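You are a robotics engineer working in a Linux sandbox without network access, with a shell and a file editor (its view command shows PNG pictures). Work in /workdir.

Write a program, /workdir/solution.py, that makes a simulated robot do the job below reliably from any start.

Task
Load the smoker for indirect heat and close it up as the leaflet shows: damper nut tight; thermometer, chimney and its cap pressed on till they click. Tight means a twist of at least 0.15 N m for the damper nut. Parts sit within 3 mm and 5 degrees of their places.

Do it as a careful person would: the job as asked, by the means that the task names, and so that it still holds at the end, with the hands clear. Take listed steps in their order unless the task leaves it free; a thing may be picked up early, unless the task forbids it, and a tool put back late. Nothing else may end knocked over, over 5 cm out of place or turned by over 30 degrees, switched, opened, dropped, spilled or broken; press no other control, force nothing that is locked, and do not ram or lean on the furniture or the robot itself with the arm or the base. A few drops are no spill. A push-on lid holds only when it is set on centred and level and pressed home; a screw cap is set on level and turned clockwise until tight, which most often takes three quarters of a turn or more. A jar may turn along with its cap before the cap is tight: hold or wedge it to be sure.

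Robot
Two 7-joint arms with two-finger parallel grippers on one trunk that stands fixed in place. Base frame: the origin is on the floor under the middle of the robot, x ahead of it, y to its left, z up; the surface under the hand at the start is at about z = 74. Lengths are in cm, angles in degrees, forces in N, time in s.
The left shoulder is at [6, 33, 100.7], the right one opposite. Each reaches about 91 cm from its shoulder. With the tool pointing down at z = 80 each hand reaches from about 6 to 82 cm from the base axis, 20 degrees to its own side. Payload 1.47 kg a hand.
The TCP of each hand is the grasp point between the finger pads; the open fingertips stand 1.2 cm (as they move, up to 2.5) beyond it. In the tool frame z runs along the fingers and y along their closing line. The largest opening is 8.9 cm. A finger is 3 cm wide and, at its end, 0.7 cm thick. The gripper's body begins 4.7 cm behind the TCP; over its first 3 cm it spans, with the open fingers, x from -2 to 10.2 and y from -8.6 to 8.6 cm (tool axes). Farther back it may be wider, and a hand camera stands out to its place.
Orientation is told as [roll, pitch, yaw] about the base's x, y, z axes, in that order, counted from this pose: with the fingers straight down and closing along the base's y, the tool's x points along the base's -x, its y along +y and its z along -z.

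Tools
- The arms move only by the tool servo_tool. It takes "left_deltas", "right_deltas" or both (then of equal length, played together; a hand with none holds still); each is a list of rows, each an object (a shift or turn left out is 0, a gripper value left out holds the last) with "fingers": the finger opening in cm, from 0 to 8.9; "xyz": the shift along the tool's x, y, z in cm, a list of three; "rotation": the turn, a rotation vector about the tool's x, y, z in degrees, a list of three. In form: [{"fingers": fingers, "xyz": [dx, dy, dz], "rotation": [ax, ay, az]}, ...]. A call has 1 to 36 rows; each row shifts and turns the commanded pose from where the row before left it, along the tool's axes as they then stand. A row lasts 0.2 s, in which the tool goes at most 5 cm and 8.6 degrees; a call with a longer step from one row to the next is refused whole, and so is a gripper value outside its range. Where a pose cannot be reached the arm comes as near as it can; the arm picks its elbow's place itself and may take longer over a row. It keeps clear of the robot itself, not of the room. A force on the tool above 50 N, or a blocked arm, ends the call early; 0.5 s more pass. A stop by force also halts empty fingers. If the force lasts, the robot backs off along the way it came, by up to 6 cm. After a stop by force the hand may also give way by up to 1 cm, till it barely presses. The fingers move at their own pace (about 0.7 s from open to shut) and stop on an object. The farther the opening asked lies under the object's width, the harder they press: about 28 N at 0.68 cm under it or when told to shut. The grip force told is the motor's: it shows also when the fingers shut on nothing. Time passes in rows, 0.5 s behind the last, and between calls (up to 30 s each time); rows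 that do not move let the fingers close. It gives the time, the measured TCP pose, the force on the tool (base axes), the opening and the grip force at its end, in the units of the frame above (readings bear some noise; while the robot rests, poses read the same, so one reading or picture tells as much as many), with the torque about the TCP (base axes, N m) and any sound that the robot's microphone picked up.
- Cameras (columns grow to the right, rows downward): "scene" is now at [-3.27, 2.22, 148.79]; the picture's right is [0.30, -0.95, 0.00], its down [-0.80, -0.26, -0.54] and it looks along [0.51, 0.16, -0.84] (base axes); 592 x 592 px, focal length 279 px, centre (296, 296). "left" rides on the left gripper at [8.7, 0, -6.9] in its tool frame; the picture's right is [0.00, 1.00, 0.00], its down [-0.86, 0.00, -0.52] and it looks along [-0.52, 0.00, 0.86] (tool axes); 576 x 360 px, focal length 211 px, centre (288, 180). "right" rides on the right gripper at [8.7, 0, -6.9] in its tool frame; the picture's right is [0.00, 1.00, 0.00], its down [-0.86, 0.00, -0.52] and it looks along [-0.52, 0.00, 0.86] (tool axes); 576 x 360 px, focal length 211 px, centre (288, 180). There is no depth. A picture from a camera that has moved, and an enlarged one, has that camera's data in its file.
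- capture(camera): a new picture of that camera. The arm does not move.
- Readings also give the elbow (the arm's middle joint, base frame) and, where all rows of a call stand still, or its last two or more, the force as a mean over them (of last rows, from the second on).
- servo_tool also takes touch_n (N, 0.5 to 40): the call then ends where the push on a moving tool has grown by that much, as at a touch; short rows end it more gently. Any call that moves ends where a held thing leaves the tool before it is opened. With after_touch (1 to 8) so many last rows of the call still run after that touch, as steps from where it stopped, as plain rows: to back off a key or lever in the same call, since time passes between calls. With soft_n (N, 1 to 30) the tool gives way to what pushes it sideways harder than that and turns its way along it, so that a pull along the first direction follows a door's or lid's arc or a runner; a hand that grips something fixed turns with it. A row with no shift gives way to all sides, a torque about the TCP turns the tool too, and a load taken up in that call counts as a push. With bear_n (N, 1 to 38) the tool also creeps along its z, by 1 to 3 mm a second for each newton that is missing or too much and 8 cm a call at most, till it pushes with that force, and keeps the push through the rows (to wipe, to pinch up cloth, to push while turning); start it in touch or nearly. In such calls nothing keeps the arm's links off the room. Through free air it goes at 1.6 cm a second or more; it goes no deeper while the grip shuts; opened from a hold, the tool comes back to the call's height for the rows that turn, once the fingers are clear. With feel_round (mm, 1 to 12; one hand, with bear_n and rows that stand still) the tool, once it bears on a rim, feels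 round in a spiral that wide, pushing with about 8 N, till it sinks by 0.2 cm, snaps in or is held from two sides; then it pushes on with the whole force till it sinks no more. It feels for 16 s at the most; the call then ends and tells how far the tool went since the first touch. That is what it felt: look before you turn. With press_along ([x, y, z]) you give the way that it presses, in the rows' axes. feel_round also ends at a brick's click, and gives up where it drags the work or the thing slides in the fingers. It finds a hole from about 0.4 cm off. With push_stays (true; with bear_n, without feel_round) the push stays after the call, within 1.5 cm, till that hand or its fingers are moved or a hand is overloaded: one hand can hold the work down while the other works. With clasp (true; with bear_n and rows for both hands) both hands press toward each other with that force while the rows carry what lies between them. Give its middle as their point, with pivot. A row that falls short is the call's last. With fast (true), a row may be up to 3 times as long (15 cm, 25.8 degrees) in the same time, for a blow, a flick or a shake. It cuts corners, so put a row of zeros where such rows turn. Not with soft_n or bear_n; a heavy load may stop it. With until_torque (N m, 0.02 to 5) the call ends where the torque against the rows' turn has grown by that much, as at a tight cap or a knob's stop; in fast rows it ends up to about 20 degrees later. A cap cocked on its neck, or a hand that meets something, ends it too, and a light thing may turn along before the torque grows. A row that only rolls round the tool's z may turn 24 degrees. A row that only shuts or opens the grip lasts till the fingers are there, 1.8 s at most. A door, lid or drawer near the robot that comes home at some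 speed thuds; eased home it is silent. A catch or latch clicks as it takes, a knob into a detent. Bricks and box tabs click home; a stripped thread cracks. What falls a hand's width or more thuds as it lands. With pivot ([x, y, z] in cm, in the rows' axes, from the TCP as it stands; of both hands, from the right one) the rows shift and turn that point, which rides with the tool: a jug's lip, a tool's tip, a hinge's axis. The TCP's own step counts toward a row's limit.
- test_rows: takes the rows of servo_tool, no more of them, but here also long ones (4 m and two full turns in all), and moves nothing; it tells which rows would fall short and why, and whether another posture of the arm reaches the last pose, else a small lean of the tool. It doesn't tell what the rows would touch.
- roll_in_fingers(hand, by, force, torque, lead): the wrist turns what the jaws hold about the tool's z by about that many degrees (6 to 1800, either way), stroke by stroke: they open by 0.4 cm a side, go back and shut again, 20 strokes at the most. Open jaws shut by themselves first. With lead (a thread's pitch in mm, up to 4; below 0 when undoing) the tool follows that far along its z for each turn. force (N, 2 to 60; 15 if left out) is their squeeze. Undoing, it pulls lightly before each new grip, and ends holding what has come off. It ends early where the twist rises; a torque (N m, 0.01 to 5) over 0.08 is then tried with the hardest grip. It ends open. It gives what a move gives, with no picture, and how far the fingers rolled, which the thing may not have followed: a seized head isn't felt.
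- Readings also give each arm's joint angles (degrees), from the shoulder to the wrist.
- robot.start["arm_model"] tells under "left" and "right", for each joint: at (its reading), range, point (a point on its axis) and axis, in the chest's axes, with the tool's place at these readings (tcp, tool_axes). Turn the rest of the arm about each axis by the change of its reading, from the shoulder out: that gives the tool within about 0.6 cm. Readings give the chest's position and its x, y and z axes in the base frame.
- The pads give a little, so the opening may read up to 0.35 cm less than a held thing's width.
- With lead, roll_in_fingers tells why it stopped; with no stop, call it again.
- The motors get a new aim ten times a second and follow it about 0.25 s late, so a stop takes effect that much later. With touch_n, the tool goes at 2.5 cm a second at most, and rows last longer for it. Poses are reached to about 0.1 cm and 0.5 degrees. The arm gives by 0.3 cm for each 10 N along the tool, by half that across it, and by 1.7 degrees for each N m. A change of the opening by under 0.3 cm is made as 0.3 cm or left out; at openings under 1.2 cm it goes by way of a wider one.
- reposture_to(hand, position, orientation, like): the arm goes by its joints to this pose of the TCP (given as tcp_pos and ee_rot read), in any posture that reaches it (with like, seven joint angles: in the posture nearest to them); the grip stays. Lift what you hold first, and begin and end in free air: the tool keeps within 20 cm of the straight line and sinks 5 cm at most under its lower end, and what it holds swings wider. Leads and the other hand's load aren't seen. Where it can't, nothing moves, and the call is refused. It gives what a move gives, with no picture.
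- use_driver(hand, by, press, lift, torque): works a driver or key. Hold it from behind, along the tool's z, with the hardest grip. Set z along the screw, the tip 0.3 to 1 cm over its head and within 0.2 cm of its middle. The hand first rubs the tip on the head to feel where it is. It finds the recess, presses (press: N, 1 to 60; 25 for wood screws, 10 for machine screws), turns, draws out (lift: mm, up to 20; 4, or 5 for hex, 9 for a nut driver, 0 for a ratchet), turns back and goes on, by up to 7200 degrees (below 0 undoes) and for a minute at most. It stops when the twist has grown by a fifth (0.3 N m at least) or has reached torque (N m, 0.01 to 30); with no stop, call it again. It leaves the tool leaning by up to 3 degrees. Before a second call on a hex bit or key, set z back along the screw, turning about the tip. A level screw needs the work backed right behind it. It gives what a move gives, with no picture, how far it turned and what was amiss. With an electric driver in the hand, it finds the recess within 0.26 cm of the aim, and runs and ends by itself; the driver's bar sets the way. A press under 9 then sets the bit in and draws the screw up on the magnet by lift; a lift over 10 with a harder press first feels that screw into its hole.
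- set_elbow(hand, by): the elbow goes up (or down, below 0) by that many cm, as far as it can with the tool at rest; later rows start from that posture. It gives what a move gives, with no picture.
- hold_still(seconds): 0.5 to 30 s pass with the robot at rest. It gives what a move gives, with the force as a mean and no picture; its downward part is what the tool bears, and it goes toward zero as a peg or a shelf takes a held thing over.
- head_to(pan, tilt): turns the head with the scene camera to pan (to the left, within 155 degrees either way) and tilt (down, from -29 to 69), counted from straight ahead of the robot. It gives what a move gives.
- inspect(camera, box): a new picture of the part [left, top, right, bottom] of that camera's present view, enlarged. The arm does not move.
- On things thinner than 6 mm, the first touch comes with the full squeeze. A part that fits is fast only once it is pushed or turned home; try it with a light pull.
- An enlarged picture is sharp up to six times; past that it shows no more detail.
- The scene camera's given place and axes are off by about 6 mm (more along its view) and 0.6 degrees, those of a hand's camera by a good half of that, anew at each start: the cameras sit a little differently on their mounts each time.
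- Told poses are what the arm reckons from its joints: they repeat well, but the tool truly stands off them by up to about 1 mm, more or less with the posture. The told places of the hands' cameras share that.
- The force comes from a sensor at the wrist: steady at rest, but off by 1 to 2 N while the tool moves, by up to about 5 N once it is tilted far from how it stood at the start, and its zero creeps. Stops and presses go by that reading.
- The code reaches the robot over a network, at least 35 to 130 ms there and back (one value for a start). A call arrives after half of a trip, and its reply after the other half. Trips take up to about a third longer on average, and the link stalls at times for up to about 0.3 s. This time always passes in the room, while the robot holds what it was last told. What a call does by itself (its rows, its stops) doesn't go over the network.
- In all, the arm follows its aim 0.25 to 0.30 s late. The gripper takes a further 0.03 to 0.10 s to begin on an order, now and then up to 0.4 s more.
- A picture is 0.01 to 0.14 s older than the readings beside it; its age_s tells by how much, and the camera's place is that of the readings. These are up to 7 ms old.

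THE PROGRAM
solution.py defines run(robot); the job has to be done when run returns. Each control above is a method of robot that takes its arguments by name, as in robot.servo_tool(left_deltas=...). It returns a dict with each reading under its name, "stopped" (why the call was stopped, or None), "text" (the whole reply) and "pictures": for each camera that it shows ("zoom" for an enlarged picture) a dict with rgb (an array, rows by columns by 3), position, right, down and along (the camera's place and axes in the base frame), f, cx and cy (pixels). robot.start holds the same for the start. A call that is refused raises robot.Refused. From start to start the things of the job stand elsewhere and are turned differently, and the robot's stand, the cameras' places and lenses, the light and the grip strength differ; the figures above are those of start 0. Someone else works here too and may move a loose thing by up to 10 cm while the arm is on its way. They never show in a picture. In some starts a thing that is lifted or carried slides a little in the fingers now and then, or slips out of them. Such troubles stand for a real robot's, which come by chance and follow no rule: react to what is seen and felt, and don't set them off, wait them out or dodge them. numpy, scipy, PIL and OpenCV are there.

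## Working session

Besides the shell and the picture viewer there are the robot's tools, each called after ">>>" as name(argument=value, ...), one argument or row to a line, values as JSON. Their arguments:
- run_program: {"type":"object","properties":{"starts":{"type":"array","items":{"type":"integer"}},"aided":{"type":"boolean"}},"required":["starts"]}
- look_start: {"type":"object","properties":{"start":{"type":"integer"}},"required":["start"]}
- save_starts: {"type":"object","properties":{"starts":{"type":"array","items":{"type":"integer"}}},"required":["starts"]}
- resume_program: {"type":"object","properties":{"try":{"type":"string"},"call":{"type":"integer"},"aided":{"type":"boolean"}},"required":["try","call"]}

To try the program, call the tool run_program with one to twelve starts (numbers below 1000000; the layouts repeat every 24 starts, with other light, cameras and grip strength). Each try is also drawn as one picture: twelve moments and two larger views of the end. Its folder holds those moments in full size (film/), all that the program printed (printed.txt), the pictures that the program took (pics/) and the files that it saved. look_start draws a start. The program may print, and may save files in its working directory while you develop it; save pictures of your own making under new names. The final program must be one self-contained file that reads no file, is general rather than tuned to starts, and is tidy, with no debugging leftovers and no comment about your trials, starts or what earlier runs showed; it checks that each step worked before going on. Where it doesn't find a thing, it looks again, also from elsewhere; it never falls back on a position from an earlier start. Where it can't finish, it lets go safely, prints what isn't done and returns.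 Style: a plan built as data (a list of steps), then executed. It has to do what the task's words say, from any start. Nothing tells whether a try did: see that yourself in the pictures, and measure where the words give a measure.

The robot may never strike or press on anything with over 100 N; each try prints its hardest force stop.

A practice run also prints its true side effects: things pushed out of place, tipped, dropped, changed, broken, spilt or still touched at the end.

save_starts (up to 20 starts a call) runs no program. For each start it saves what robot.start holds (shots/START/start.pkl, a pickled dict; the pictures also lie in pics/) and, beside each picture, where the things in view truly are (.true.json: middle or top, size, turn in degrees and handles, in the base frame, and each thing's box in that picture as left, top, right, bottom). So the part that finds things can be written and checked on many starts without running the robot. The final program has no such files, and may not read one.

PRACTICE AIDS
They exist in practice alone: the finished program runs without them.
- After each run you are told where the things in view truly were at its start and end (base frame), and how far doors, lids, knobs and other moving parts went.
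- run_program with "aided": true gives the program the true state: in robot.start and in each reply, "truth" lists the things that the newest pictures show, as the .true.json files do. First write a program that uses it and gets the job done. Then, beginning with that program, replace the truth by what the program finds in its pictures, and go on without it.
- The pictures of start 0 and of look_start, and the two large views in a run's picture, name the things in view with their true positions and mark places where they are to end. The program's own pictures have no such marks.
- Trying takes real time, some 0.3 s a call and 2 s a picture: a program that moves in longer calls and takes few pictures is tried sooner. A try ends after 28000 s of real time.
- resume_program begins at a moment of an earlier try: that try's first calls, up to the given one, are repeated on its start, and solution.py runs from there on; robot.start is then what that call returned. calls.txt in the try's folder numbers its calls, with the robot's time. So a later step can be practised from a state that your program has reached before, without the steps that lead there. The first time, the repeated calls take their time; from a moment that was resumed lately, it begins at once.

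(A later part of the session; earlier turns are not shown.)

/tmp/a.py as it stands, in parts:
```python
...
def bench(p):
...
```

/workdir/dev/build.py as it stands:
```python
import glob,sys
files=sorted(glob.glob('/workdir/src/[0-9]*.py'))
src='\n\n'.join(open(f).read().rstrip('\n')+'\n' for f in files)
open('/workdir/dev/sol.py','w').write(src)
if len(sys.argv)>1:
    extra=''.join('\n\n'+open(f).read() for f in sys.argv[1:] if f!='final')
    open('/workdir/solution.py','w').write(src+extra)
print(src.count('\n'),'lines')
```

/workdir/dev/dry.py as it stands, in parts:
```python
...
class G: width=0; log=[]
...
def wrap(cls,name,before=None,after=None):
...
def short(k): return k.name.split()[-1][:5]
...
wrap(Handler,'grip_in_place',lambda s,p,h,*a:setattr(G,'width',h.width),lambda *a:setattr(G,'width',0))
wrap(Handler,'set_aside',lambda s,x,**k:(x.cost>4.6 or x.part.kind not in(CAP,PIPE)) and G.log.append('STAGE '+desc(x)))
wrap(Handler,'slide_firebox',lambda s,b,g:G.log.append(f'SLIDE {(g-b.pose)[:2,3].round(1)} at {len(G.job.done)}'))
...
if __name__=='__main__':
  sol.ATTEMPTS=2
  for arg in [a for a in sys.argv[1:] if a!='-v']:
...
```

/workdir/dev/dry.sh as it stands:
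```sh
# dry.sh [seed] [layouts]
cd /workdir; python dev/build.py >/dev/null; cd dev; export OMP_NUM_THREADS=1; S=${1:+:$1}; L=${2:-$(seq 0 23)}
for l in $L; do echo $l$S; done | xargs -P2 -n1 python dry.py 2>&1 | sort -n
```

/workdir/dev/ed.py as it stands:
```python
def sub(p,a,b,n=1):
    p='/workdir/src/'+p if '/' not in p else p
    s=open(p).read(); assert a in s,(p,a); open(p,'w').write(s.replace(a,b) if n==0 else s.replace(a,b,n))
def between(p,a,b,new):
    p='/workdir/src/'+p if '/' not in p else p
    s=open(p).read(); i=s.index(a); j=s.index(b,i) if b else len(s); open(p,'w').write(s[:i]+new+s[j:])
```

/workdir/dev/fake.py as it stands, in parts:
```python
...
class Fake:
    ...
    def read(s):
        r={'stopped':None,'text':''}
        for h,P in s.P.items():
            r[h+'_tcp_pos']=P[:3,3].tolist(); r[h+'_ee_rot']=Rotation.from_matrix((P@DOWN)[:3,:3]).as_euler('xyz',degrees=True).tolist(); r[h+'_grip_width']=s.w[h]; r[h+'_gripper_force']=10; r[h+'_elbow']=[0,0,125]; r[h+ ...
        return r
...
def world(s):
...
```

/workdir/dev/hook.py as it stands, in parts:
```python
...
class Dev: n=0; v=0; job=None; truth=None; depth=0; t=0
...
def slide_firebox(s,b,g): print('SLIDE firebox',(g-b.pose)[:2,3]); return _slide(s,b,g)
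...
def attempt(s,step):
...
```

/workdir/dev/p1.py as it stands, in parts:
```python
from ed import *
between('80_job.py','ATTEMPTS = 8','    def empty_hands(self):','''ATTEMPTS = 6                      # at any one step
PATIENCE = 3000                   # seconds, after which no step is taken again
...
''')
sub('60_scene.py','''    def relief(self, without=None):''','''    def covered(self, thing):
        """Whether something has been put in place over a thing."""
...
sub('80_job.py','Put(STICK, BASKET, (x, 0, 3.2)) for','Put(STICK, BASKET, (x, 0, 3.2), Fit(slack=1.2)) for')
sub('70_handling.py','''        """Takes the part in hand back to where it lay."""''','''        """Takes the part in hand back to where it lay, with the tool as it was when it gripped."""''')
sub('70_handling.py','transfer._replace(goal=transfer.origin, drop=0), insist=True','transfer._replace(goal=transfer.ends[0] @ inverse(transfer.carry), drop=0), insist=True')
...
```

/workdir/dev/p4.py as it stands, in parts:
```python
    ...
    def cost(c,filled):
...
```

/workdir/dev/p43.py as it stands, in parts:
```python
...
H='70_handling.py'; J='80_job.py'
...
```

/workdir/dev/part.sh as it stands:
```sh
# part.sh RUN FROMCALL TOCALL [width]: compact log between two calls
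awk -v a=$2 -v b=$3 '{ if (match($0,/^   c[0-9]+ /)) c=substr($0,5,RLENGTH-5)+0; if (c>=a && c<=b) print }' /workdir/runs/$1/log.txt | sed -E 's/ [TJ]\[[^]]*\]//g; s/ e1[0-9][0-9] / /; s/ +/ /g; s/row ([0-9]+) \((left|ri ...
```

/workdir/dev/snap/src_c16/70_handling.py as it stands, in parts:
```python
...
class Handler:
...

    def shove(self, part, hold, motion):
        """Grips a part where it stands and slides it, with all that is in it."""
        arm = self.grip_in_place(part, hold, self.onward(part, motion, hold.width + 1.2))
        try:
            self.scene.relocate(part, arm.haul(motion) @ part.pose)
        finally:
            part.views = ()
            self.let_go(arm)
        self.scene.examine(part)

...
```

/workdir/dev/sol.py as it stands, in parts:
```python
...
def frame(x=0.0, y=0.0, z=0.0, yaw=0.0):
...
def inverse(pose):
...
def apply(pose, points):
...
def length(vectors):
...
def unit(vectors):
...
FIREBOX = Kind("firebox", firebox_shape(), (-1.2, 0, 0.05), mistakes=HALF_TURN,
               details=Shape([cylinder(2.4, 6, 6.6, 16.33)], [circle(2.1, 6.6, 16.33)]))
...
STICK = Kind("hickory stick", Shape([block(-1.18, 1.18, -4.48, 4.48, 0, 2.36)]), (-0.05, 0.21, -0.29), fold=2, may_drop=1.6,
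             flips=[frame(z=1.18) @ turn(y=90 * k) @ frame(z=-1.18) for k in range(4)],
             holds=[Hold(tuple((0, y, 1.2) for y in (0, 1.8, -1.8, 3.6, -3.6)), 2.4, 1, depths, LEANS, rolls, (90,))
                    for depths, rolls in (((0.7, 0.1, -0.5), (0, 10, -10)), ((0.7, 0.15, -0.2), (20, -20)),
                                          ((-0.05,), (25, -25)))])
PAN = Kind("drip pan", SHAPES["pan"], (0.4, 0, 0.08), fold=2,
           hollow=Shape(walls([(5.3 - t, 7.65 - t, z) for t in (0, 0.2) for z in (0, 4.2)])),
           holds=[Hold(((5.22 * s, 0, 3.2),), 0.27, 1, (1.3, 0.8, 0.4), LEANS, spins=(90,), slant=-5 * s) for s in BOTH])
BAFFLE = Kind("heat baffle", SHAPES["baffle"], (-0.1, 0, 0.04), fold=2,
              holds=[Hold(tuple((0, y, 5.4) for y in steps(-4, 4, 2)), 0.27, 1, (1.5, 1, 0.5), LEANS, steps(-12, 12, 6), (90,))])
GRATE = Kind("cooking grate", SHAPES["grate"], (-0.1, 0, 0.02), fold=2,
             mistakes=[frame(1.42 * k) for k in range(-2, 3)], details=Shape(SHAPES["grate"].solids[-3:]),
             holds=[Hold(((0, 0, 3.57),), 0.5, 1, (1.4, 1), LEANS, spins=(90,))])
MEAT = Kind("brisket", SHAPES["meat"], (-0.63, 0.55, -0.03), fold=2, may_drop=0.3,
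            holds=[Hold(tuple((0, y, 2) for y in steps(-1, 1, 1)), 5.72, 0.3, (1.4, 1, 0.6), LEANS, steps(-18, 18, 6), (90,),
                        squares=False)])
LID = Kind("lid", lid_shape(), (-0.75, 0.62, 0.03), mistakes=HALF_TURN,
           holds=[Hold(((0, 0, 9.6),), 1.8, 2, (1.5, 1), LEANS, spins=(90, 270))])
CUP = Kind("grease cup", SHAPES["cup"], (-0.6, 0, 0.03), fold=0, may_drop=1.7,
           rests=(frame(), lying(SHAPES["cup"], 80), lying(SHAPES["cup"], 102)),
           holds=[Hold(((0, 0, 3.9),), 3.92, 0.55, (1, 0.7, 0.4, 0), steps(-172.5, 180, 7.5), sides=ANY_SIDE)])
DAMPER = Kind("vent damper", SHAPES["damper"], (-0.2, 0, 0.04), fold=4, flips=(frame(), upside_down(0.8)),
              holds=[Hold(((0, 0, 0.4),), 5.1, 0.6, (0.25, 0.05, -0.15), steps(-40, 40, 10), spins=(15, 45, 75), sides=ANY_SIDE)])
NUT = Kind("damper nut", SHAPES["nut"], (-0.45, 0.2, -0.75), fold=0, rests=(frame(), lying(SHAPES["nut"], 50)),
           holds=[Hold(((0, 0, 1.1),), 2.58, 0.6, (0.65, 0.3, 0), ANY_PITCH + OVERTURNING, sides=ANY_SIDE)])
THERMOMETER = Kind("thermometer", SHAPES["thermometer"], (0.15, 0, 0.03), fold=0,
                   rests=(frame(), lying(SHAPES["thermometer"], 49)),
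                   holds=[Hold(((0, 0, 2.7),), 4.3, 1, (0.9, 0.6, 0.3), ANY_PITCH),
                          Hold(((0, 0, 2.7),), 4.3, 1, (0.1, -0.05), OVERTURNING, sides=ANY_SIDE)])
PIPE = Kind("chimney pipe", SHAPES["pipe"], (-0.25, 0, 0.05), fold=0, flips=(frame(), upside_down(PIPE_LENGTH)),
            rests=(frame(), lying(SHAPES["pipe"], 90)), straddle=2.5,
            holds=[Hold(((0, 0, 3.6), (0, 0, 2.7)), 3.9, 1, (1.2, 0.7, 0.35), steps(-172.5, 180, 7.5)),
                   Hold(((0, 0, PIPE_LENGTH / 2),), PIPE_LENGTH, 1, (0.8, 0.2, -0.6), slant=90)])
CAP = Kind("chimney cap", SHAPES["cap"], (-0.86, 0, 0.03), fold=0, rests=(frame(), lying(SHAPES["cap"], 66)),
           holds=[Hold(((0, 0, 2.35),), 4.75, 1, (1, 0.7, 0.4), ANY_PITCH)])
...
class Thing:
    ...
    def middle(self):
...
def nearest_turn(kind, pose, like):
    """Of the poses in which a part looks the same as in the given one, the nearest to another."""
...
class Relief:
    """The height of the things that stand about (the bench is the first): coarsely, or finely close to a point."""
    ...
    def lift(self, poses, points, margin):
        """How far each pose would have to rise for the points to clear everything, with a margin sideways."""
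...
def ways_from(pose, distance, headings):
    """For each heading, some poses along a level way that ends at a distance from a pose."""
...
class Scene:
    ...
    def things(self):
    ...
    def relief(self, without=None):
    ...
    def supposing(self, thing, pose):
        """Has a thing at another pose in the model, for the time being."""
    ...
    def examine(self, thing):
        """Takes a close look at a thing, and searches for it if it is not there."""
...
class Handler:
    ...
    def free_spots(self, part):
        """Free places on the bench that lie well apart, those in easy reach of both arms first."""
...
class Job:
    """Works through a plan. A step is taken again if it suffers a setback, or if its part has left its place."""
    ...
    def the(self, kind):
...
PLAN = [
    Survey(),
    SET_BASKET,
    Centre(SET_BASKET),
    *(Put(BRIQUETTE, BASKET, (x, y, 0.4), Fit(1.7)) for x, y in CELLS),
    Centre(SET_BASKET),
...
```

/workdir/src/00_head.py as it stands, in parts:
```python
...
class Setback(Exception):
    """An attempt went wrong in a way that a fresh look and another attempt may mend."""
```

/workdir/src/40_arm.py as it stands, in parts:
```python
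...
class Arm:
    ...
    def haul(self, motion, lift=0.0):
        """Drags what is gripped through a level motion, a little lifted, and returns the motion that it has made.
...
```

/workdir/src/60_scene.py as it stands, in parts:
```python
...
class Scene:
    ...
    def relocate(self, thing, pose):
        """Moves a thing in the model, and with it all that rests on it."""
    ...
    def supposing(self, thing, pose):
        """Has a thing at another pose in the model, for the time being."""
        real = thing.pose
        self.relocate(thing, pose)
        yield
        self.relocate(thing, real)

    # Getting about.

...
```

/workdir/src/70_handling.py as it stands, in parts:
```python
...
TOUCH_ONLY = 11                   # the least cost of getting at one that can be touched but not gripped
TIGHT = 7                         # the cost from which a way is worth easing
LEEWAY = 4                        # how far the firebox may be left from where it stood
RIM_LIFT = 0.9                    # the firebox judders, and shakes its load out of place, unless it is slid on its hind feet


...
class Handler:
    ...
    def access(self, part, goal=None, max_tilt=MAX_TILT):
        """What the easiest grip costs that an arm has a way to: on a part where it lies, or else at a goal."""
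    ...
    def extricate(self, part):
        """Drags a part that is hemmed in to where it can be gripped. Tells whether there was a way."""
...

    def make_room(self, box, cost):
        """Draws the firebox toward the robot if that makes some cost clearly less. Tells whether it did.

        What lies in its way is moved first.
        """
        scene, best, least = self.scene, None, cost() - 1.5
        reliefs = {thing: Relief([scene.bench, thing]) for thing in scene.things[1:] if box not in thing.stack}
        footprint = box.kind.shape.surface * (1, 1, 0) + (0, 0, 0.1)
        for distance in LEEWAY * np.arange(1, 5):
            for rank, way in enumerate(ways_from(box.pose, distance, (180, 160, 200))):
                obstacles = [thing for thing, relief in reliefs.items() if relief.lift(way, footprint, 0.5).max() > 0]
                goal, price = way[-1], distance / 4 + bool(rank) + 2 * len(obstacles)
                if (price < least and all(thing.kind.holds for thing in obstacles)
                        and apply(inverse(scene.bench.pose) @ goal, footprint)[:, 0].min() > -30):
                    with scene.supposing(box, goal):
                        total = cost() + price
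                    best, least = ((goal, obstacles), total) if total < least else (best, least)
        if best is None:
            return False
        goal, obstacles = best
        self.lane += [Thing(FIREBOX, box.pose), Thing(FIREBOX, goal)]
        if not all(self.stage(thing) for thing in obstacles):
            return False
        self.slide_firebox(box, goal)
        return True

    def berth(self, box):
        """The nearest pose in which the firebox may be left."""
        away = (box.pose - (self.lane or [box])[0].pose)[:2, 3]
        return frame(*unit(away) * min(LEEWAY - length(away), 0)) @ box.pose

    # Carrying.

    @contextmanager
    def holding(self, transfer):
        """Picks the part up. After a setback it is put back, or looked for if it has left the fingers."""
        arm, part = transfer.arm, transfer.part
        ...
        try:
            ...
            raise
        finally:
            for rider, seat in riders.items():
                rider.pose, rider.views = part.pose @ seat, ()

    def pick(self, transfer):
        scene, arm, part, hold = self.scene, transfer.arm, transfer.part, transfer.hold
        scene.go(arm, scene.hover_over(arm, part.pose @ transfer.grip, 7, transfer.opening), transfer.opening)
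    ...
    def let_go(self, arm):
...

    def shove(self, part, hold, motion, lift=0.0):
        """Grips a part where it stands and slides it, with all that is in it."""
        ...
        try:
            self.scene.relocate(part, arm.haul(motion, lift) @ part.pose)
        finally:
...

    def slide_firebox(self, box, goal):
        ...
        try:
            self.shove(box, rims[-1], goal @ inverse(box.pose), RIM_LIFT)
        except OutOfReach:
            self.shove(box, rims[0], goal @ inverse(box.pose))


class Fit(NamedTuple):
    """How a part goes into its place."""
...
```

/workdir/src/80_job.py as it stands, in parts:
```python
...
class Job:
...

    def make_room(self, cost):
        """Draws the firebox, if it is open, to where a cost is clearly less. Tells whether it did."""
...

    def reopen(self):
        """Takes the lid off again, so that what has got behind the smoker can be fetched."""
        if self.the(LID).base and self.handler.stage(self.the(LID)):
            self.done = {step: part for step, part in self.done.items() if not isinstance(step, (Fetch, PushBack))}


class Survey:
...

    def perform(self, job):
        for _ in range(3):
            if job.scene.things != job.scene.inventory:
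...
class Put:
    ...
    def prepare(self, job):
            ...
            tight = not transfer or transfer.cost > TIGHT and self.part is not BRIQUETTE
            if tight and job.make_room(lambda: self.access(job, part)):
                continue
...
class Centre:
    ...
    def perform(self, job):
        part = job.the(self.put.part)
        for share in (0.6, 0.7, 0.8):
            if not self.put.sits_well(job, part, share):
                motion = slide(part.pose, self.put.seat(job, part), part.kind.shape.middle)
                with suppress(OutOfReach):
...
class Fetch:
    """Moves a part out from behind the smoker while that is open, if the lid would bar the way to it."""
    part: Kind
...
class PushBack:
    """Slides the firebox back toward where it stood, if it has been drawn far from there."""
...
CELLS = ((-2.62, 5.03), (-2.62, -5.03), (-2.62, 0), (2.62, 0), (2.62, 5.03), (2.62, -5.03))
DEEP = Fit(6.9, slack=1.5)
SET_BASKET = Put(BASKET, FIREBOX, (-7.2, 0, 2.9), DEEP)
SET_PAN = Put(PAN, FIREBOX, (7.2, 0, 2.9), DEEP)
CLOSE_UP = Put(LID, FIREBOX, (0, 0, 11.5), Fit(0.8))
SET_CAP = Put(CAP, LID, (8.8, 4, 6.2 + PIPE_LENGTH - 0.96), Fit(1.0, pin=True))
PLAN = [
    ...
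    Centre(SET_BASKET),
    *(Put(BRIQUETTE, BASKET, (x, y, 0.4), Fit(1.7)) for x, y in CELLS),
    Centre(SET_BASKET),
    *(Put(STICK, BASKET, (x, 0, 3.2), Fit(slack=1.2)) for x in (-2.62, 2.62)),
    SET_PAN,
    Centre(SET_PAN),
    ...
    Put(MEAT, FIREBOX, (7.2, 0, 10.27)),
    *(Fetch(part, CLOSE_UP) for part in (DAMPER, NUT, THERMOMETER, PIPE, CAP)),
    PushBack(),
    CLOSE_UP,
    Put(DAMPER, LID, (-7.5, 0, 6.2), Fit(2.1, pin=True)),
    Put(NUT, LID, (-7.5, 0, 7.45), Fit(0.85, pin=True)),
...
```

```bash
cd /workdir/dev; cat > x8.py <<'E'
def experiment(robot):
    global RIM_LIFT
    job=Job(robot,PLAN); sc=job.scene
    for i in (0,1,12): job.attempt(PLAN[i])
    box=job.the(FIREBOX)
    def show(tag):
        T={x['name']:x for x in Dev.truth}; b=T['smoker firebox']
        P=nearest_turn(FIREBOX,frame(*b['centre'][:2],74,b['yaw']),box.pose)@frame(-FIREBOX.shape.middle[0])
        print('@@',tag,b['centre'],b['yaw'],[(n[:8],apply(inverse(P),T[n]['centre'])[:2]) for n in('charcoal basket','drip pan') if n in T])
    sc.examine(box); show('start')
    for L in (0.9,0.6,1.3):
        RIM_LIFT=L
        for d in (3.5,-3.5):
            try: job.handler.slide_firebox(box,frame(d)@box.pose)
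            except Setback as e: print('@@',e)
            show(f'lift {L} d {d}')
E
python build.py hook.py x8.py; sed -i "s/r={'stopped':None,'text':''}/r={'stopped':None,'text':'','time_s':0}/" fake.py; (nice -n 15 sh dry.sh > /tmp/dry0.txt 2>&1 &)
```

```text
2687 lines
```

>>> run_program(
  starts=[10,2],
  aided=true,
)

```text
start 10: the program ran to its end; ended at 442 s after 244 calls; force stops 0; side effects: none; picture: runs/036_start10/film.png
truly, at the start (base frame, cm): smoker firebox middle [50.5, 10.6, 80.1], turned -90.0 degrees; charcoal basket middle [34.7, 49.9, 77.0], turned 164.0 degrees; charcoal briquette middle [27.5, 36.9, 75.4], turned 91.0 degrees; charcoal briquette middle [29.0, 28.0, 75.4], turned -155.0 degrees; charcoal briquette middle [29.0, 20.0, 75.4], turned -117.0 degrees; charcoal briquette middle [35.8, 35.6, 75.4], turned -95.0 degrees; charcoal briquette middle [36.7, 28.8, 75.4], turned -85.0 degrees; charcoal briquette middle [36.5, 21.0, 75.4], turned -105.0 degrees; hickory stick middle [28.5, 10.4, 75.2], turned 9.0 degrees; hickory stick middle [34.1, 10.9, 75.2], turned 4.0 degrees; heat baffle middle [37.3, -4.8, 77.2], turned 0.0 degrees; drip pan middle [32.0, -26.8, 76.1], turned 8.0 degrees; cooking grate middle [50.3, -21.8, 75.9], turned -90.0 degrees; peppered brisket piece middle [29.5, -7.2, 76.0], turned 155.0 degrees; smoker lid middle [54.1, 43.4, 79.2], turned -84.0 degrees; grease cup middle [79.0, 37.8, 76.2], turned 18.0 degrees
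truly, at the end (base frame, cm): smoker firebox middle [52.2, 10.6, 80.1], turned -89.0 degrees; charcoal basket middle [51.7, 20.1, 79.9], turned 92.0 degrees; charcoal briquette middle [27.5, 36.9, 75.4], turned 91.0 degrees; charcoal briquette middle [29.0, 28.0, 75.4], turned -155.0 degrees; charcoal briquette middle [29.0, 20.0, 75.4], turned -117.0 degrees; charcoal briquette middle [35.8, 35.6, 75.4], turned -95.0 degrees; charcoal briquette middle [36.7, 28.8, 75.4], turned -85.0 degrees; charcoal briquette middle [36.5, 21.0, 75.4], turned -105.0 degrees; hickory stick middle [28.5, 10.4, 75.2], turned 9.0 degrees; hickory stick middle [34.1, 10.9, 75.2], turned 4.0 degrees; heat baffle middle [37.3, -4.8, 77.2], turned 0.0 degrees; drip pan middle [52.1, 5.9, 79.0], turned 90.0 degrees; cooking grate middle [50.3, -21.8, 75.9], turned -90.0 degrees; peppered brisket piece middle [29.5, -7.2, 76.0], turned 155.0 degrees; smoker lid middle [54.1, 43.4, 79.2], turned -84.0 degrees; vent damper middle [68.6, 7.1, 74.4], turned 131.0 degrees

start 2: the program ran to its end; ended at 439 s after 241 calls; force stops 0; side effects: none; picture: runs/036_start2/film.png
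truly, at the start (base frame, cm): smoker firebox middle [57.1, 16.5, 80.1], turned -93.0 degrees; charcoal basket middle [33.5, 60.9, 77.0], turned 6.0 degrees; charcoal briquette middle [34.2, 41.5, 75.4], turned -85.0 degrees; charcoal briquette middle [41.3, 33.2, 75.4], turned -97.0 degrees; charcoal briquette middle [35.0, 25.0, 75.4], turned -12.0 degrees; charcoal briquette middle [41.6, 47.7, 75.4], turned -95.0 degrees; charcoal briquette middle [41.3, 40.7, 75.4], turned -136.0 degrees; charcoal briquette middle [41.4, 19.6, 75.4], turned -93.0 degrees; hickory stick middle [32.5, 16.3, 75.2], turned -9.0 degrees; hickory stick middle [43.5, 8.8, 75.2], turned 6.0 degrees; heat baffle middle [37.7, -7.2, 77.2], turned 83.0 degrees; drip pan middle [37.4, -20.0, 76.1], turned 1.0 degrees; cooking grate middle [56.1, -15.9, 75.9], turned -91.0 degrees; peppered brisket piece middle [36.1, 3.7, 76.0], turned -8.0 degrees; smoker lid middle [57.9, 49.8, 79.2], turned -91.0 degrees; vent damper middle [76.3, 7.7, 74.4], turned -162.0 degrees
truly, at the end (base frame, cm): smoker firebox middle [58.5, 16.6, 80.1], turned -92.0 degrees; charcoal basket middle [58.6, 26.1, 79.9], turned 89.0 degrees; charcoal briquette middle [34.2, 41.5, 75.4], turned -85.0 degrees; charcoal briquette middle [41.3, 33.2, 75.4], turned -97.0 degrees; charcoal briquette middle [35.0, 25.0, 75.4], turned -12.0 degrees; charcoal briquette middle [41.6, 47.7, 75.4], turned -95.0 degrees; charcoal briquette middle [41.3, 40.7, 75.4], turned -136.0 degrees; charcoal briquette middle [41.4, 19.6, 75.4], turned -93.0 degrees; hickory stick middle [32.5, 16.3, 75.2], turned -9.0 degrees; hickory stick middle [43.5, 8.8, 75.2], turned 6.0 degrees; heat baffle middle [37.7, -7.2, 77.2],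 turned 83.0 degrees; drip pan middle [58.1, 11.8, 79.0], turned 87.0 degrees; cooking grate middle [56.1, -15.9, 75.9], turned -91.0 degrees; peppered brisket piece middle [36.1, 3.7, 76.0], turned -8.0 degrees; smoker lid middle [57.9, 49.8, 79.2], turned -91.0 degrees; vent damper middle [76.3, 7.7, 74.4], turned -162.0 degrees
```

```bash
cd /workdir; for s in 10 2; do grep "^@@\|^   c.* g2[0-9].*" runs/036_start$s/log.txt | sed -n '/@@ start/,$p' | sed -E 's/ [TJ]\[[^]]*\]//g; s/ e1[0-9][0-9] / /' | cut -c1-150; done; cat /tmp/dry0.txt | cut -c1-330
```

```text
@@ start [50.5, 10.6, 80.1] -90.0 [('charcoal', array([-7.16, -0.2 ])), ('drip pan', array([7.04, 0.  ]))]
   c123 218s l 2  p[59.63,13.03,87.28] r[0.5,-0.2,89.9] F[-0.6,-0.2,0.3] w0.81 g27.4  
   c124 220s l 6  p[59.61,13.03,87.31] r[0.7,-0.2,89.9] F[6.0,-2.5,-13.9] w0.81 g27.8  
   c125 223s l 13  p[61.94,12.81,87.35] r[2.2,-0.3,89.3] F[-23.8,0.9,-4.7] w0.81 g27.9  
   c126 225s l 6  p[63.16,12.84,87.4] r[2.4,-0.2,89.7] F[-24.3,-0.9,-3.5] w0.81 g28.3  
   c127 228s l 9  p[63.11,12.84,87.41] r[0.8,0.0,89.7] F[-3.7,0.0,1.1] w0.81 g27.9  
@@ lift 0.9 d 3.5 [53.9, 10.5, 80.1] -90.0 [('charcoal', array([-7.16, -0.5 ])), ('drip pan', array([ 7.04, -0.3 ]))]
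   c141 250s l 2  p[44.83,12.89,87.35] r[-0.8,0.0,89.7] F[-0.2,1.9,0.1] w0.81 g28.1  
   c142 251s l 6  p[44.82,12.89,87.35] r[-0.8,-0.1,89.7] F[7.8,-4.1,-20.0] w0.81 g28.1  
   c143 255s l 13  p[41.97,13.06,87.72] r[-1.4,0.0,90.0] F[17.7,1.3,-15.5] w0.81 g27.9  
   c144 256s l 4  p[41.35,12.99,87.79] r[-1.4,-0.3,90.2] F[17.1,2.4,-15.6] w0.81 g27.9  
   c145 258s l 7  p[41.38,12.99,87.79] r[-0.8,-0.2,90.3] F[-5.2,4.1,8.7] w0.84 g28.2  
@@ lift 0.9 d -3.5 [50.5, 10.7, 80.1] -90.0 [('charcoal', array([-7.16, -0.4 ])), ('drip pan', array([ 7.14, -0.1 ]))]
   c161 283s l 2  p[59.61,12.96,87.34] r[0.3,-0.3,90.3] F[2.0,-0.3,0.2] w0.84 g27.3  
   c162 284s l 4  p[59.62,12.96,87.34] r[0.5,-0.3,90.3] F[7.3,-2.0,-9.6] w0.81 g27.5  
   c163 287s l 13  p[61.74,12.79,87.34] r[2.6,-0.3,89.4] F[-26.7,1.7,1.7] w0.81 g28.3  
   c164 289s l 6  p[63.27,12.83,87.35] r[2.5,-0.3,90.8] F[-21.6,-0.5,0.0] w0.81 g28.0  
   c165 292s l 8  p[63.22,12.83,87.36] r[0.9,-0.2,90.8] F[-0.9,-2.4,2.0] w0.81 g27.6  
@@ lift 0.6 d 3.5 [54.1, 10.5, 80.1] -89.0 [('charcoal', array([-7.07, -0.44])), ('drip pan', array([ 7.14, -0.28]))]
   c182 317s l 2  p[44.96,12.55,87.31] r[-0.6,0.0,90.8] F[0.3,0.1,0.1] w0.84 g28.5  
   c183 318s l 4  p[44.95,12.55,87.31] r[-0.7,0.0,90.8] F[7.9,-3.3,-13.4] w0.81 g27.8  
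   c184 322s l 13  p[42.09,12.74,87.56] r[-1.4,0.1,90.8] F[18.5,1.2,-11.3] w0.81 g27.8  
   c185 323s l 4  p[41.54,12.65,87.6] r[-1.3,0.0,91.1] F[19.3,3.5,-10.5] w0.81 g28.7  
   c186 325s l 6  p[41.56,12.65,87.61] r[-0.8,0.0,91.1] F[-0.3,2.6,5.6] w0.81 g27.6  
@@ lift 0.6 d -3.5 [50.7, 10.6, 80.1] -89.0 [('charcoal', array([-7.16, -0.13])), ('drip pan', array([7.14, 0.12]))]
   c200 347s l 2  p[59.83,13.1,87.29] r[0.3,0.0,91.2] F[2.4,-0.1,0.1] w0.84 g27.7  
   c201 350s l 8  p[59.59,13.1,87.64] r[0.7,-0.1,91.2] F[6.3,-2.2,-14.6] w0.81 g28.0  
   c202 353s l 14  p[62.41,12.89,87.46] r[2.2,-0.4,90.8] F[-19.7,1.2,-10.7] w0.81 g27.3  
   c203 355s l 5  p[63.31,12.93,87.5] r[2.2,-0.2,90.9] F[-19.6,-1.2,-9.5] w0.81 g28.1  
   c204 357s l 10  p[63.25,12.92,87.52] r[0.5,0.0,90.9] F[-4.8,0.7,1.0] w0.84 g27.5  
@@ lift 1.3 d 3.5 [54.1, 10.5, 80.1] -89.0 [('charcoal', array([-7.17, -0.43])), ('drip pan', array([ 7.14, -0.28]))]
   c218 380s l 2  p[44.99,12.61,87.3] r[-0.4,-0.3,91.0] F[0.9,0.9,0.2] w0.84 g27.7  
   c219 382s l 8  p[44.92,12.7,87.48] r[-0.1,-0.4,90.8] F[9.1,-3.4,-22.2] w0.84 g27.7  
   c220 385s l 13  p[41.48,12.56,88.67] r[0.0,-0.3,91.4] F[0.0,0.0,-0.1] w0.0 g20.8 row 13 (left hand): the held thing left the tool; the commanded po
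@@ the firebox is not where it was
@@ lift 1.3 d -3.5 [52.2, 10.6, 80.1] -89.0 [('charcoal', array([-7.17, -0.33])), ('drip pan', array([ 7.04, -0.18]))]
@@ start [57.1, 16.5, 80.1] -93.0 [('charcoal', array([-7.26, -0.2 ])), ('drip pan', array([7.14, 0.05]))]
   c119 212s l 2  p[66.28,18.59,87.3] r[-0.4,0.3,-92.6] F[5.0,-0.8,0.4] w0.85 g28.3  
   c120 214s l 6  p[66.24,18.57,87.37] r[-0.7,0.3,-92.6] F[10.2,-1.7,-11.1] w0.8 g27.4  
   c121 217s l 13  p[68.49,18.45,87.36] r[-2.6,0.3,-92.4] F[-22.9,0.5,-3.6] w0.8 g28.6  
   c122 219s l 6  p[69.74,18.44,87.38] r[-2.5,0.1,-92.5] F[-25.8,-0.9,-1.4] w0.8 g27.5  
   c123 222s l 10  p[69.67,18.44,87.4] r[-0.5,0.0,-92.5] F[2.6,-1.9,0.3] w0.8 g28.4  
@@ lift 0.9 d 3.5 [60.5, 16.4, 80.1] -93.0 [('charcoal', array([-7.15, -0.5 ])), ('drip pan', array([ 7.16, -0.25]))]
   c137 245s l 2  p[51.46,19.14,87.29] r[-0.3,0.2,87.5] F[0.5,-0.2,0.2] w0.85 g28.7  
   c138 247s l 6  p[51.46,19.14,87.29] r[-0.2,0.1,87.5] F[8.4,-3.1,-17.6] w0.85 g27.9  
   c139 250s l 13  p[48.43,19.37,87.75] r[-0.9,0.1,87.6] F[16.7,0.1,-13.9] w0.85 g28.0  
   c140 251s l 3  p[48.04,19.28,87.8] r[-1.0,0.0,87.9] F[17.4,2.7,-14.0] w0.85 g28.1  
   c141 254s l 7  p[47.77,19.2,88.06] r[0.2,0.2,87.9] F[-11.6,-0.1,15.0] w0.4 g26.4  
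@@ lift 0.9 d -3.5 [57.0, 16.6, 80.1] -92.0 [('charcoal', array([-7.16, -0.13])), ('drip pan', array([ 7.14, -0.03]))]
   c155 275s l 2  p[66.22,18.56,87.28] r[0.6,0.3,87.9] F[1.7,-0.9,0.1] w0.8 g27.5  
   c156 277s l 4  p[66.22,18.56,87.28] r[0.8,0.3,87.9] F[7.3,-2.1,-8.7] w0.8 g27.9  
   c157 280s l 13  p[68.46,18.37,87.31] r[2.6,0.0,87.5] F[-28.0,1.4,0.9] w0.8 g28.0  
   c158 282s l 6  p[69.71,18.35,87.31] r[2.5,0.3,87.5] F[-27.6,-0.5,1.5] w0.8 g27.9  
   c159 284s l 9  p[69.66,18.35,87.32] r[0.8,0.3,87.5] F[1.6,-0.8,1.6] w0.8 g27.8  
@@ lift 0.6 d 3.5 [60.4, 16.4, 80.1] -93.0 [('charcoal', array([-7.25, -0.4 ])), ('drip pan', array([ 7.06, -0.25]))]
   c176 309s l 2  p[51.42,19.28,87.37] r[-0.5,-0.1,87.5] F[3.0,0.1,0.2] w0.85 g27.6  
   c177 311s l 4  p[51.42,19.28,87.37] r[-0.3,0.0,87.5] F[9.0,-1.8,-11.3] w0.85 g27.9  
   c178 314s l 13  p[48.43,19.44,87.66] r[-1.0,0.2,87.6] F[18.7,-0.3,-12.8] w0.8 g28.5  
   c179 315s l 3  p[47.94,19.4,87.7] r[-1.1,0.1,87.8] F[18.4,2.1,-11.3] w0.8 g27.2  
   c180 317s l 6  p[47.96,19.4,87.7] r[-0.6,0.1,87.8] F[1.0,0.1,4.3] w0.85 g27.9  
@@ lift 0.6 d -3.5 [57.0, 16.6, 80.1] -92.0 [('charcoal', array([-7.27,  0.06])), ('drip pan', array([ 7.14, -0.03]))]
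   c194 339s l 2  p[66.2,18.67,87.42] r[0.3,0.1,87.9] F[3.0,-0.6,0.1] w0.85 g27.5  
   c195 342s l 8  p[66.08,18.66,87.6] r[0.9,0.1,87.9] F[7.8,-2.2,-13.6] w0.8 g27.8  
   c196 345s l 14  p[68.61,18.49,87.54] r[2.6,-0.2,87.6] F[-21.4,0.8,-7.2] w0.8 g28.3  
   c197 347s l 5  p[69.65,18.49,87.57] r[2.7,-0.1,87.7] F[-25.2,-1.1,-6.2] w0.8 g27.7  
   c198 350s l 11  p[69.59,18.48,87.59] r[0.6,-0.1,87.7] F[-3.0,-0.1,2.3] w0.85 g28.0  
@@ lift 1.3 d 3.5 [60.4, 16.5, 80.1] -92.0 [('charcoal', array([-7.15, -0.33])), ('drip pan', array([ 7.16, -0.43]))]
   c215 374s l 2  p[51.34,19.33,87.28] r[-0.6,0.1,87.7] F[0.8,-0.1,0.0] w0.85 g27.2  
   c216 377s l 8  p[51.3,19.36,87.57] r[-0.2,0.1,87.7] F[8.3,-2.3,-19.1] w0.85 g28.3  
   c217 380s l 13  p[47.85,19.25,88.61] r[0.0,0.1,88.1] F[0.2,-0.5,0.3] w0.0 g23.1 row 13 (left hand): the held thing left the tool; the commanded pos
@@ the firebox is not where it was
@@ lift 1.3 d -3.5 [58.5, 16.6, 80.1] -92.0 [('charcoal', array([-7.16, -0.23])), ('drip pan', array([ 7.15, -0.23]))]
0 33s rows 5087 stick l c7.2 t25/0; STAGE nut l c4.8 t30/30; dampe r c10.7 t30/30 
1 32s rows 4522 SLIDE [-4.  0.] at 19 
2 32s rows 4754 stick l c8.6 t25/0; dampe r c8.6 t40/40; STAGE dampe r c8.6 t40/40 
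3 36s rows 5204 STAGE therm r c4.9 t22/45; STAGE pipe l c5.4 t21/21 tip90 
4 39s rows 5626 SLIDE [-8.  0.] at 15; SLIDE [4. 0.] at 23; STAGE pipe l c4.9 t23/67 tip180 
5 37s rows 4885  
6 48s rows 5604 reach stick o0 t20; stick r c7.1 t25/0 
7 38s rows 5864 SLIDE [-8.  0.] at 15; SLIDE [4. 0.] at 23; reach fireb o2.05 t10; STAGE nut r c5.0 t5/45; reach therm o0.0 t10; pipe l c9.0 t27/67 tip180; STAGE pipe l c9.0 t27/67 tip180; reach cap o0.0 t10 
8 38s rows 5279 STAGE dampe l c5.4 t30/30; nut r c7.3 t30/30 
9 37s rows 5065 reach briqu o0 t24; stick l c7.2 t25/0; cup l c8.6 t23/23; dampe r c8.4 t30/30; STAGE therm r c3.2 t12/45; reach cap o0.0 t10 
10 76s rows 4982 pipe l c9.4 t33/30 tip90; STAGE pipe l c9.4 t33/30 tip90 
11 78s rows 5280 cup l c8.1 t15/15; nut r c10.1 t60/60; STAGE nut r c10.1 t60/60 
12 36s rows 4871 STAGE cap r c5.6 t30/30; STAGE cap r c5.6 t30/30; reach pipe o2.5 t10; reach cap o0.0 t10 
13 40s rows 4941  
14 46s rows 5590 STAGE stick l c3.5 t20/20; SLIDE [-4.  0.] at 3; SLIDE [-4.  0.] at 18; reach dampe o0 t54; dampe r c7.4 t40/40; STAGE dampe r c7.4 t40/40; SLIDE [ 4. -0.] at 23; reach fireb o2.05 t10; reach pipe o2.5 t20; reach cap o0.0 t20 
15 40s rows 4680 STAGE dampe l c3.8 t20/20 
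16 47s rows 4901 SLIDE [-4.  0.] at 18 
17 36s rows 4683 stick l c9.0 t25/0; pipe l c10.4 t27/67; STAGE pipe l c10.4 t27/67 
18 40s rows 4944 pipe l c7.6 t40/52 tip180; STAGE pipe l c7.6 t40/52 tip180; reach pipe o2.5 t10; reach cap o0.0 t10 
19 42s rows 5138 SLIDE [-12.   0.] at 15; SLIDE [8. 0.] at 23; STAGE therm r c2.4 t4/45; reach therm o0.0 t10; reach pipe o2.5 t20; reach cap o0.0 t20 
20 35s rows 5032 stick l c8.6 t25/0; SLIDE [-4.  0.] at 21 
21 33s rows 4852 SLIDE [-4.  0.] at 21; dampe r c7.6 t20/20 
22 36s rows 4791 stick l c8.3 d0.6 t20/20 
23 37s rows 5516 dampe r c9.5 t30/30; STAGE pipe l c5.1 t22/68 tip180 
```

```bash
cd /workdir/dev; cp snap/src_c16/40_arm.py ../src/40_arm.py; cat > p2.py <<'E'
from ed import *
sub('70_handling.py','def shove(self, part, hold, motion, lift=0.0):','def shove(self, part, hold, motion):')
sub('70_handling.py','arm.haul(motion, lift) @','arm.haul(motion) @')
sub('70_handling.py','goal @ inverse(box.pose), RIM_LIFT)','goal @ inverse(box.pose))')
sub('70_handling.py','RIM_LIFT = 0.9                    # the firebox judders, and shakes its load out of place, unless it is slid on its hind feet\n','')
sub('70_handling.py','''        finally:
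            part.views = ()
            self.let_go(arm)
        self.scene.examine(part)''','''        finally:
            for thing in self.scene.things:
                if part in thing.stack:
                    thing.views = ()
            self.let_go(arm)
        self.scene.examine(part)''')
between('70_handling.py','    def make_room(self, box, cost):','    def berth(self, box):','''    def make_room(self, box, cost):
        """Draws the firebox toward the robot if that makes some cost clearly less. Tells whether it did.

        What lies in its way, or would be hemmed in by it, is moved first.
        """
        scene, best, least = self.scene, None, cost() - 1.5
        reliefs = {thing: Relief([scene.bench, thing]) for thing in scene.things[1:] if box not in thing.stack}
        footprint = box.kind.shape.surface * (1, 1, 0) + (0, 0, 0.1)

        def handy(thing, pose, box_pose):
            with scene.supposing(thing, pose), scene.supposing(box, self.berth(box, box_pose)):
                return self.access(thing) <= TIGHT

        for distance in LEEWAY * np.arange(1, 5):
            for rank, way in enumerate(ways_from(box.pose, distance, (180, 160, 200))):
                obstacles = [thing for thing, relief in reliefs.items() if relief.lift(way, footprint, 0.5).max() > 0]
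                goal, price = way[-1], distance / 4 + bool(rank) + 2 * len(obstacles)
                if (price < least and all(thing.kind.holds for thing in obstacles)
                        and apply(inverse(scene.bench.pose) @ goal, footprint)[:, 0].min() > -30):
                    with scene.supposing(box, goal):
                        total = cost() + price
                    best, least = ((goal, obstacles), total) if total < least else (best, least)
        if best is None:
            return False
        goal, obstacles = best
        self.lane += [Thing(FIREBOX, box.pose), Thing(FIREBOX, goal)]
        obstacles += [thing for thing in reliefs if thing not in obstacles and thing.kind.holds
                      and not handy(thing, thing.pose, goal) and handy(thing, thing.pose, box.pose)]
        for thing in sorted(obstacles, key=self.access):
            if not self.stage(thing, lambda trial: handy(thing, trial.pose, goal)):
                return False
        self.slide_firebox(box, goal)
        return True

''')
between('70_handling.py','    def berth(self, box):','    # Carrying.','''    def berth(self, box, pose=None):
        """The pose in which the firebox may be left that is nearest to its present one, or to another."""
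        pose = box.pose if pose is None else pose
        away = (pose - (self.lane or [box])[0].pose)[:2, 3]
        return frame(*unit(away) * min(LEEWAY - length(away), 0)) @ pose

''')
between('80_job.py','    def make_room(self, cost):','    def reopen(self):','''    def make_room(self, cost, urgent):
        """Draws the open firebox to where a cost is clearly less. Tells whether it did.

        Sliding shifts what lies in it, so once it has been settled that is done only if it is urgent.
        """
        settled = any(isinstance(step, Settle) for step in self.done)
        return not self.the(LID).base and (urgent or not settled) and self.handler.make_room(self.the(FIREBOX), cost)

    @contextmanager
    def at_turn_of(self, part):
        """Has the model, for the time being, as it will be when a loose part's turn has come."""
        scene, box = self.scene, self.the(FIREBOX)
        loose = [thing for thing in scene.things if not thing.base]
        with ExitStack() as changes:
            changes.enter_context(scene.supposing(box, self.handler.berth(box)))
            for put in takewhile(lambda put: put.part is not part.kind, (step for step in self.left if isinstance(step, Put))):
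                for thing in [thing for thing in loose if thing.kind is put.part][:1]:
                    loose.remove(thing)
                    changes.enter_context(scene.supposing(thing, put.goal(self)))
            yield

''')
sub('80_job.py','(Fetch, PushBack)','(Fetch, Settle)')
sub('80_job.py','job.make_room(lambda: self.access(job, part)):','job.make_room(lambda: self.access(job, part), not transfer and job.tries[self] > 1):')
sub('80_job.py','''        part = job.the(self.put.part)
        for share''','''        part = job.the(self.put.part)
        if not part.views:
            job.scene.examine(part)
        for share''')
between('80_job.py','    """Moves a part out from behind the smoker while','''    def perform(self, job):
        box = job.the(FIREBOX)''','''    """Moves a part ahead of its turn to a handier spot, if the smoker would bar the way to it by then."""
    part: Kind

    def __str__(self):
        return f"bring the {self.part.name} within reach"

    def barred(self, job, part):
        with job.at_turn_of(part):
            return job.handler.access(part) > TIGHT

    def perform(self, job):
        handler = job.handler
        for part in [thing for thing in job.scene.things if thing.kind is self.part and not thing.base]:
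            if self.barred(job, part):
                job.scene.examine(part)
                job.make_room(lambda: handler.access(part), job.tries[self] > 1 and handler.access(part) >= TOUCH_ONLY)
            if self.barred(job, part) and not self.stage(job, part) and handler.extricate(part):
                self.stage(job, part)
            if self.barred(job, part) and job.tries[self] < 3:
                raise Setback("the smoker still bars the way to it")

    def stage(self, job, part):
        def handy(trial):
            with job.scene.supposing(part, trial.pose):
                return not self.barred(job, part)
        return job.handler.stage(part, handy)


class Settle:
    """Slides the firebox back toward where it stood, if it has been drawn far from there."""

    def __str__(self):
        return "push the firebox back"

''')
sub('80_job.py','''for x, y in CELLS),
''','''for x, y in CELLS),
    *map(Fetch, (STICK, PAN, BAFFLE, CUP, GRATE, MEAT, LID, *FITTINGS)),
    Settle(),
''')
sub('80_job.py','''    *(Fetch(part, CLOSE_UP) for part in (DAMPER, NUT, THERMOMETER, PIPE, CAP)),
    PushBack(),
    CLOSE_UP,
''','''    *map(Fetch, FITTINGS),
    Settle(),
    Put(LID, FIREBOX, (0, 0, 11.5), Fit(0.8)),
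''')
sub('80_job.py','CLOSE_UP = Put(LID, FIREBOX, (0, 0, 11.5), Fit(0.8))\n','')
sub('80_job.py','DEEP = Fit(','FITTINGS = DAMPER, NUT, THERMOMETER, PIPE, CAP\nDEEP = Fit(')
E
python p2.py; sed -n 1,28p ../src/00_head.py; sed -i 's/PushBack/Settle/' hook.py
```

```text
"""Load the smoker for indirect heat and close it up as its leaflet shows.

The hand cameras survey the bench, and models of the parts are fitted to the edges in their
pictures. PLAN, at the end of this file, lists the steps. Each step looks at its part again, picks
a grip that suits both ends of the way, sets the part in under force control and checks the result.
Lengths are in cm, angles in degrees and forces in N; a pose is a 4 x 4 matrix.
"""
from collections import Counter
from contextlib import contextmanager, suppress
from dataclasses import dataclass, replace
from functools import cached_property, lru_cache
from itertools import cycle, product
from typing import NamedTuple

import cv2
import numpy as np
from scipy.linalg import block_diag
from scipy.ndimage import gaussian_filter1d, maximum_filter1d
from scipy.spatial import ConvexHull
from scipy.spatial.transform import Rotation

TABLE = 74.0
HANDS = {"left": 1, "right": -1}
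BOTH = (1, -1)


class Setback(Exception):
    """An attempt went wrong in a way that a fresh look and another attempt may mend."""
```

```bash
cd /workdir/dev; cat > p3.py <<'E'
from ed import *
sub('00_head.py','import contextmanager, suppress','import ExitStack, contextmanager, suppress')
sub('00_head.py','import cycle, product','import cycle, product, takewhile')
sub('60_scene.py','''        self.relocate(thing, pose)
        yield
        self.relocate(thing, real)''','''        self.relocate(thing, pose)
        try:
            yield
        finally:
            self.relocate(thing, real)''')
E
python p3.py; sed -i "s/(x.cost>4.6 or x.part.kind not in(CAP,PIPE)) and G.log.append('STAGE '+desc(x))/(x.cost>4.6 or x.part.kind not in(CAP,PIPE) or len(G.job.done)<35) and G.log.append(f'STAGE@{len(G.job.done)} '+desc(x))/; s/sol.ATTEMPTS=2/sol.ATTEMPTS=3/" dry.py; time sh dry.sh "" "1 4 7 14 16 19 20 21" | cut -c1-600
```

```text
1 37s rows 4815 STAGE@17 baffl l c2.2 t20/20; STAGE@17 stick l c6.1 t25/0; SLIDE [-4.  0.] at 17 
4 77s rows 5743 SLIDE [-8.  0.] at 28; SLIDE [4. 0.] at 36; STAGE@43 pipe l c4.9 t23/67 tip180; Trying to put the grease cup in its place: there is no way to grip the grease cup. 
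7 77s rows 5680 SLIDE [-8.  0.] at 28; SLIDE [4. 0.] at 36; reach fireb o2.05 t10; STAGE@39 nut r c5.0 t5/45; reach therm o0.0 t10; pipe l c9.0 t27/67 tip180; STAGE@43 pipe l c9.0 t27/67 tip180; reach cap o0.0 t10; Trying to put the grease cup in its place: there is no way to grip the grease cup. 
14 45s rows 5607 STAGE@3 stick l c3.5 t20/20; SLIDE [-4.  0.] at 3; SLIDE [-4.  0.] at 16; reach dampe o0 t54; dampe r c7.5 t40/40; STAGE@16 dampe r c7.5 t40/40; SLIDE [ 4. -0.] at 21; reach fireb o2.05 t10; reach pipe o2.5 t20; reach cap o0.0 t20 
16 74s rows 5185 SLIDE [-4.  0.] at 31; Trying to bring the vent damper within reach: the smoker still bars the way to it.; Trying to bring the vent damper within reach: the smoker still bars the way to it.; Trying to bring the vent damper within reach: the smoker still bars the way to it. 
19 77s rows 5179 SLIDE [-12.   0.] at 28; SLIDE [8. 0.] at 36; STAGE@41 therm r c2.4 t4/45; reach therm o0.0 t8; reach pipe o2.5 t20; reach cap o0.0 t20; Trying to put the grease cup in its place: there is no way to grip the grease cup. 
20 44s rows 5313 STAGE@19 baffl l c1.8 t10/10; stick l c7.4 t25/0; STAGE@19 stick l c7.4 t25/0; SLIDE [-4.  0.] at 19 
21 51s rows 5255 reach pipe o0 t30; STAGE@19 pipe l c3.6 t0/15 tip90; dampe r c7.4 t40/40; STAGE@38 dampe r c7.4 t40/40 
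real	4m12.327s
user	7m40.750s
sys	0m19.885s
```

```bash
cd /workdir/dev; cat > t3.py <<'E'
from dry import *
import plan_view
s=int(sys.argv[1]); job=G.job=world(s); sc=job.scene; H=job.handler
for st in PLAN[:9]:
    t=None
    if isinstance(st,Put):
        t=[x for x in sc.things if x.kind is st.part and not x.base][0]; t.pose=st.goal(job); t.base=job.the(st.onto); t.views=(1,)
    job.done[st]=t
box=job.the(FIREBOX); print(s,'bench',sc.bench.pose[:2,3],'box',box.pose[:2,3],[(short(t.kind),t.middle[:2].round()) for t in sc.things[2:] if not t.base])
for t in sc.things:
    if t.kind.holds and not t.base:
        with job.at_turn_of(t): a=H.access(t)
        if a>TIGHT:
            r=[]
            for d in (0,4,8,12):
                with sc.supposing(box,frame(-d)@box.pose): r.append(round(float(H.access(t)),1))
            fp=box.kind.shape.surface*(1,1,0)+(0,0,.1)
            print('  ',t.kind.name,'turn',round(float(a),1),'now by slide',r,[[short(o.kind) for o in sc.things[1:] if box not in o.stack and Relief([sc.bench,o]).lift(ways_from(box.pose,d,[180])[0],fp,.5).max()>0] for d in (4,8,12)])
wrap(Handler,'stage',None,lambda r,s,p,*a:print('   stage',p.kind.name,r,p.middle,len(s.free_spots(p))))
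wrap(Handler,'make_room',None,lambda r,*a:print('   make_room',r))
t0=time.time()
for st in PLAN[9:22]:
    if st not in job.done: job.attempt(st)
print(G.log,round(time.time()-t0))
E
sed -i '/import plan_view/d' t3.py; export OMP_NUM_THREADS=1; time (for s in 4 7 16 19; do echo $s; done | xargs -P2 -n1 sh -c 'python t3.py $0 > /tmp/o$0.txt 2>&1'); cat /tmp/o4.txt /tmp/o7.txt /tmp/o16.txt /tmp/o19.txt | sed 's/array//g' | cut -c1-520
```

```text
4 bench [51.31  7.  ] box [55.84 12.39] [('fireb', ([58., 12.])), ('pan', ([ 28., -32.])), ('brisk', ([ 25., -14.])), ('stick', ([25.,  3.])), ('grate', ([ 45., -27.])), ('stick', ([37.,  9.])), ('board', ([ 60., -27.])), ('baffl', ([ 32., -11.])), ('cap', ([ 79., -20.])), ('dampe', ([51., -7.])), ('therm', ([ 67., -38.])), ('cup', ([71., 48.])), ('nut', ([ 58., -40.])), ('pipe', ([60., 40.]))]
[] 4
7 bench [56.47 12.05] box [60.98 11.17] [('fireb', ([63., 12.])), ('brisk', ([29., -6.])), ('stick', ([30., 12.])), ('pan', ([ 32., -24.])), ('board', ([ 65., -22.])), ('stick', ([40., 12.])), ('grate', ([ 50., -22.])), ('baffl', ([36., -5.])), ('cap', ([74., -6.])), ('cup', ([68., 30.])), ('dampe', ([ 83., -17.])), ('therm', ([ 66., -10.])), ('nut', ([ 61., -25.])), ('pipe', ([76., 37.]))]
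[] 4
16 bench [56.75 17.1 ] box [52.46 17.54] [('board', ([ 65., -17.])), ('stick', ([36., 18.])), ('stick', ([29., 17.])), ('pan', ([ 34., -19.])), ('baffl', ([38.,  0.])), ('cup', ([70., 49.])), ('grate', ([ 51., -17.])), ('brisk', ([29.,  3.])), ('lid', ([55., 49.])), ('dampe', ([69.,  7.])), ('nut', ([ 77., -21.])), ('therm', ([71., 11.])), ('pipe', ([73., 33.])), ('cap', ([67., -9.]))]
   vent damper turn 20.0 now by slide [20.0, 0.2, 0.2, 0.2] [['baffl'], ['stick', 'baffl'], ['stick', 'stick', 'baffl', 'brisk']]
   stage heat baffle False [38.21  0.15 77.17] 0
   make_room False
   stage vent damper False [68.86  7.41 74.4 ] 6
Trying to bring the vent damper within reach: the smoker still bars the way to it.
[] 11
19 bench [56.35  2.05] box [61.29  1.12] [('board', ([ 65., -32.])), ('stick', ([28.,  1.])), ('stick', ([35.,  2.])), ('pan', ([ 33., -34.])), ('baffl', ([ 36., -15.])), ('cup', ([67., 28.])), ('grate', ([ 50., -28.])), ('brisk', ([ 29., -15.])), ('lid', ([51., 34.])), ('dampe', ([ 79., -33.])), ('nut', ([ 77., -17.])), ('therm', ([ 66., -18.])), ('pipe', ([69., 20.])), ('cap', ([ 66., -31.]))]
[] 4
real	0m21.337s
user	0m34.365s
sys	0m0.994s
```

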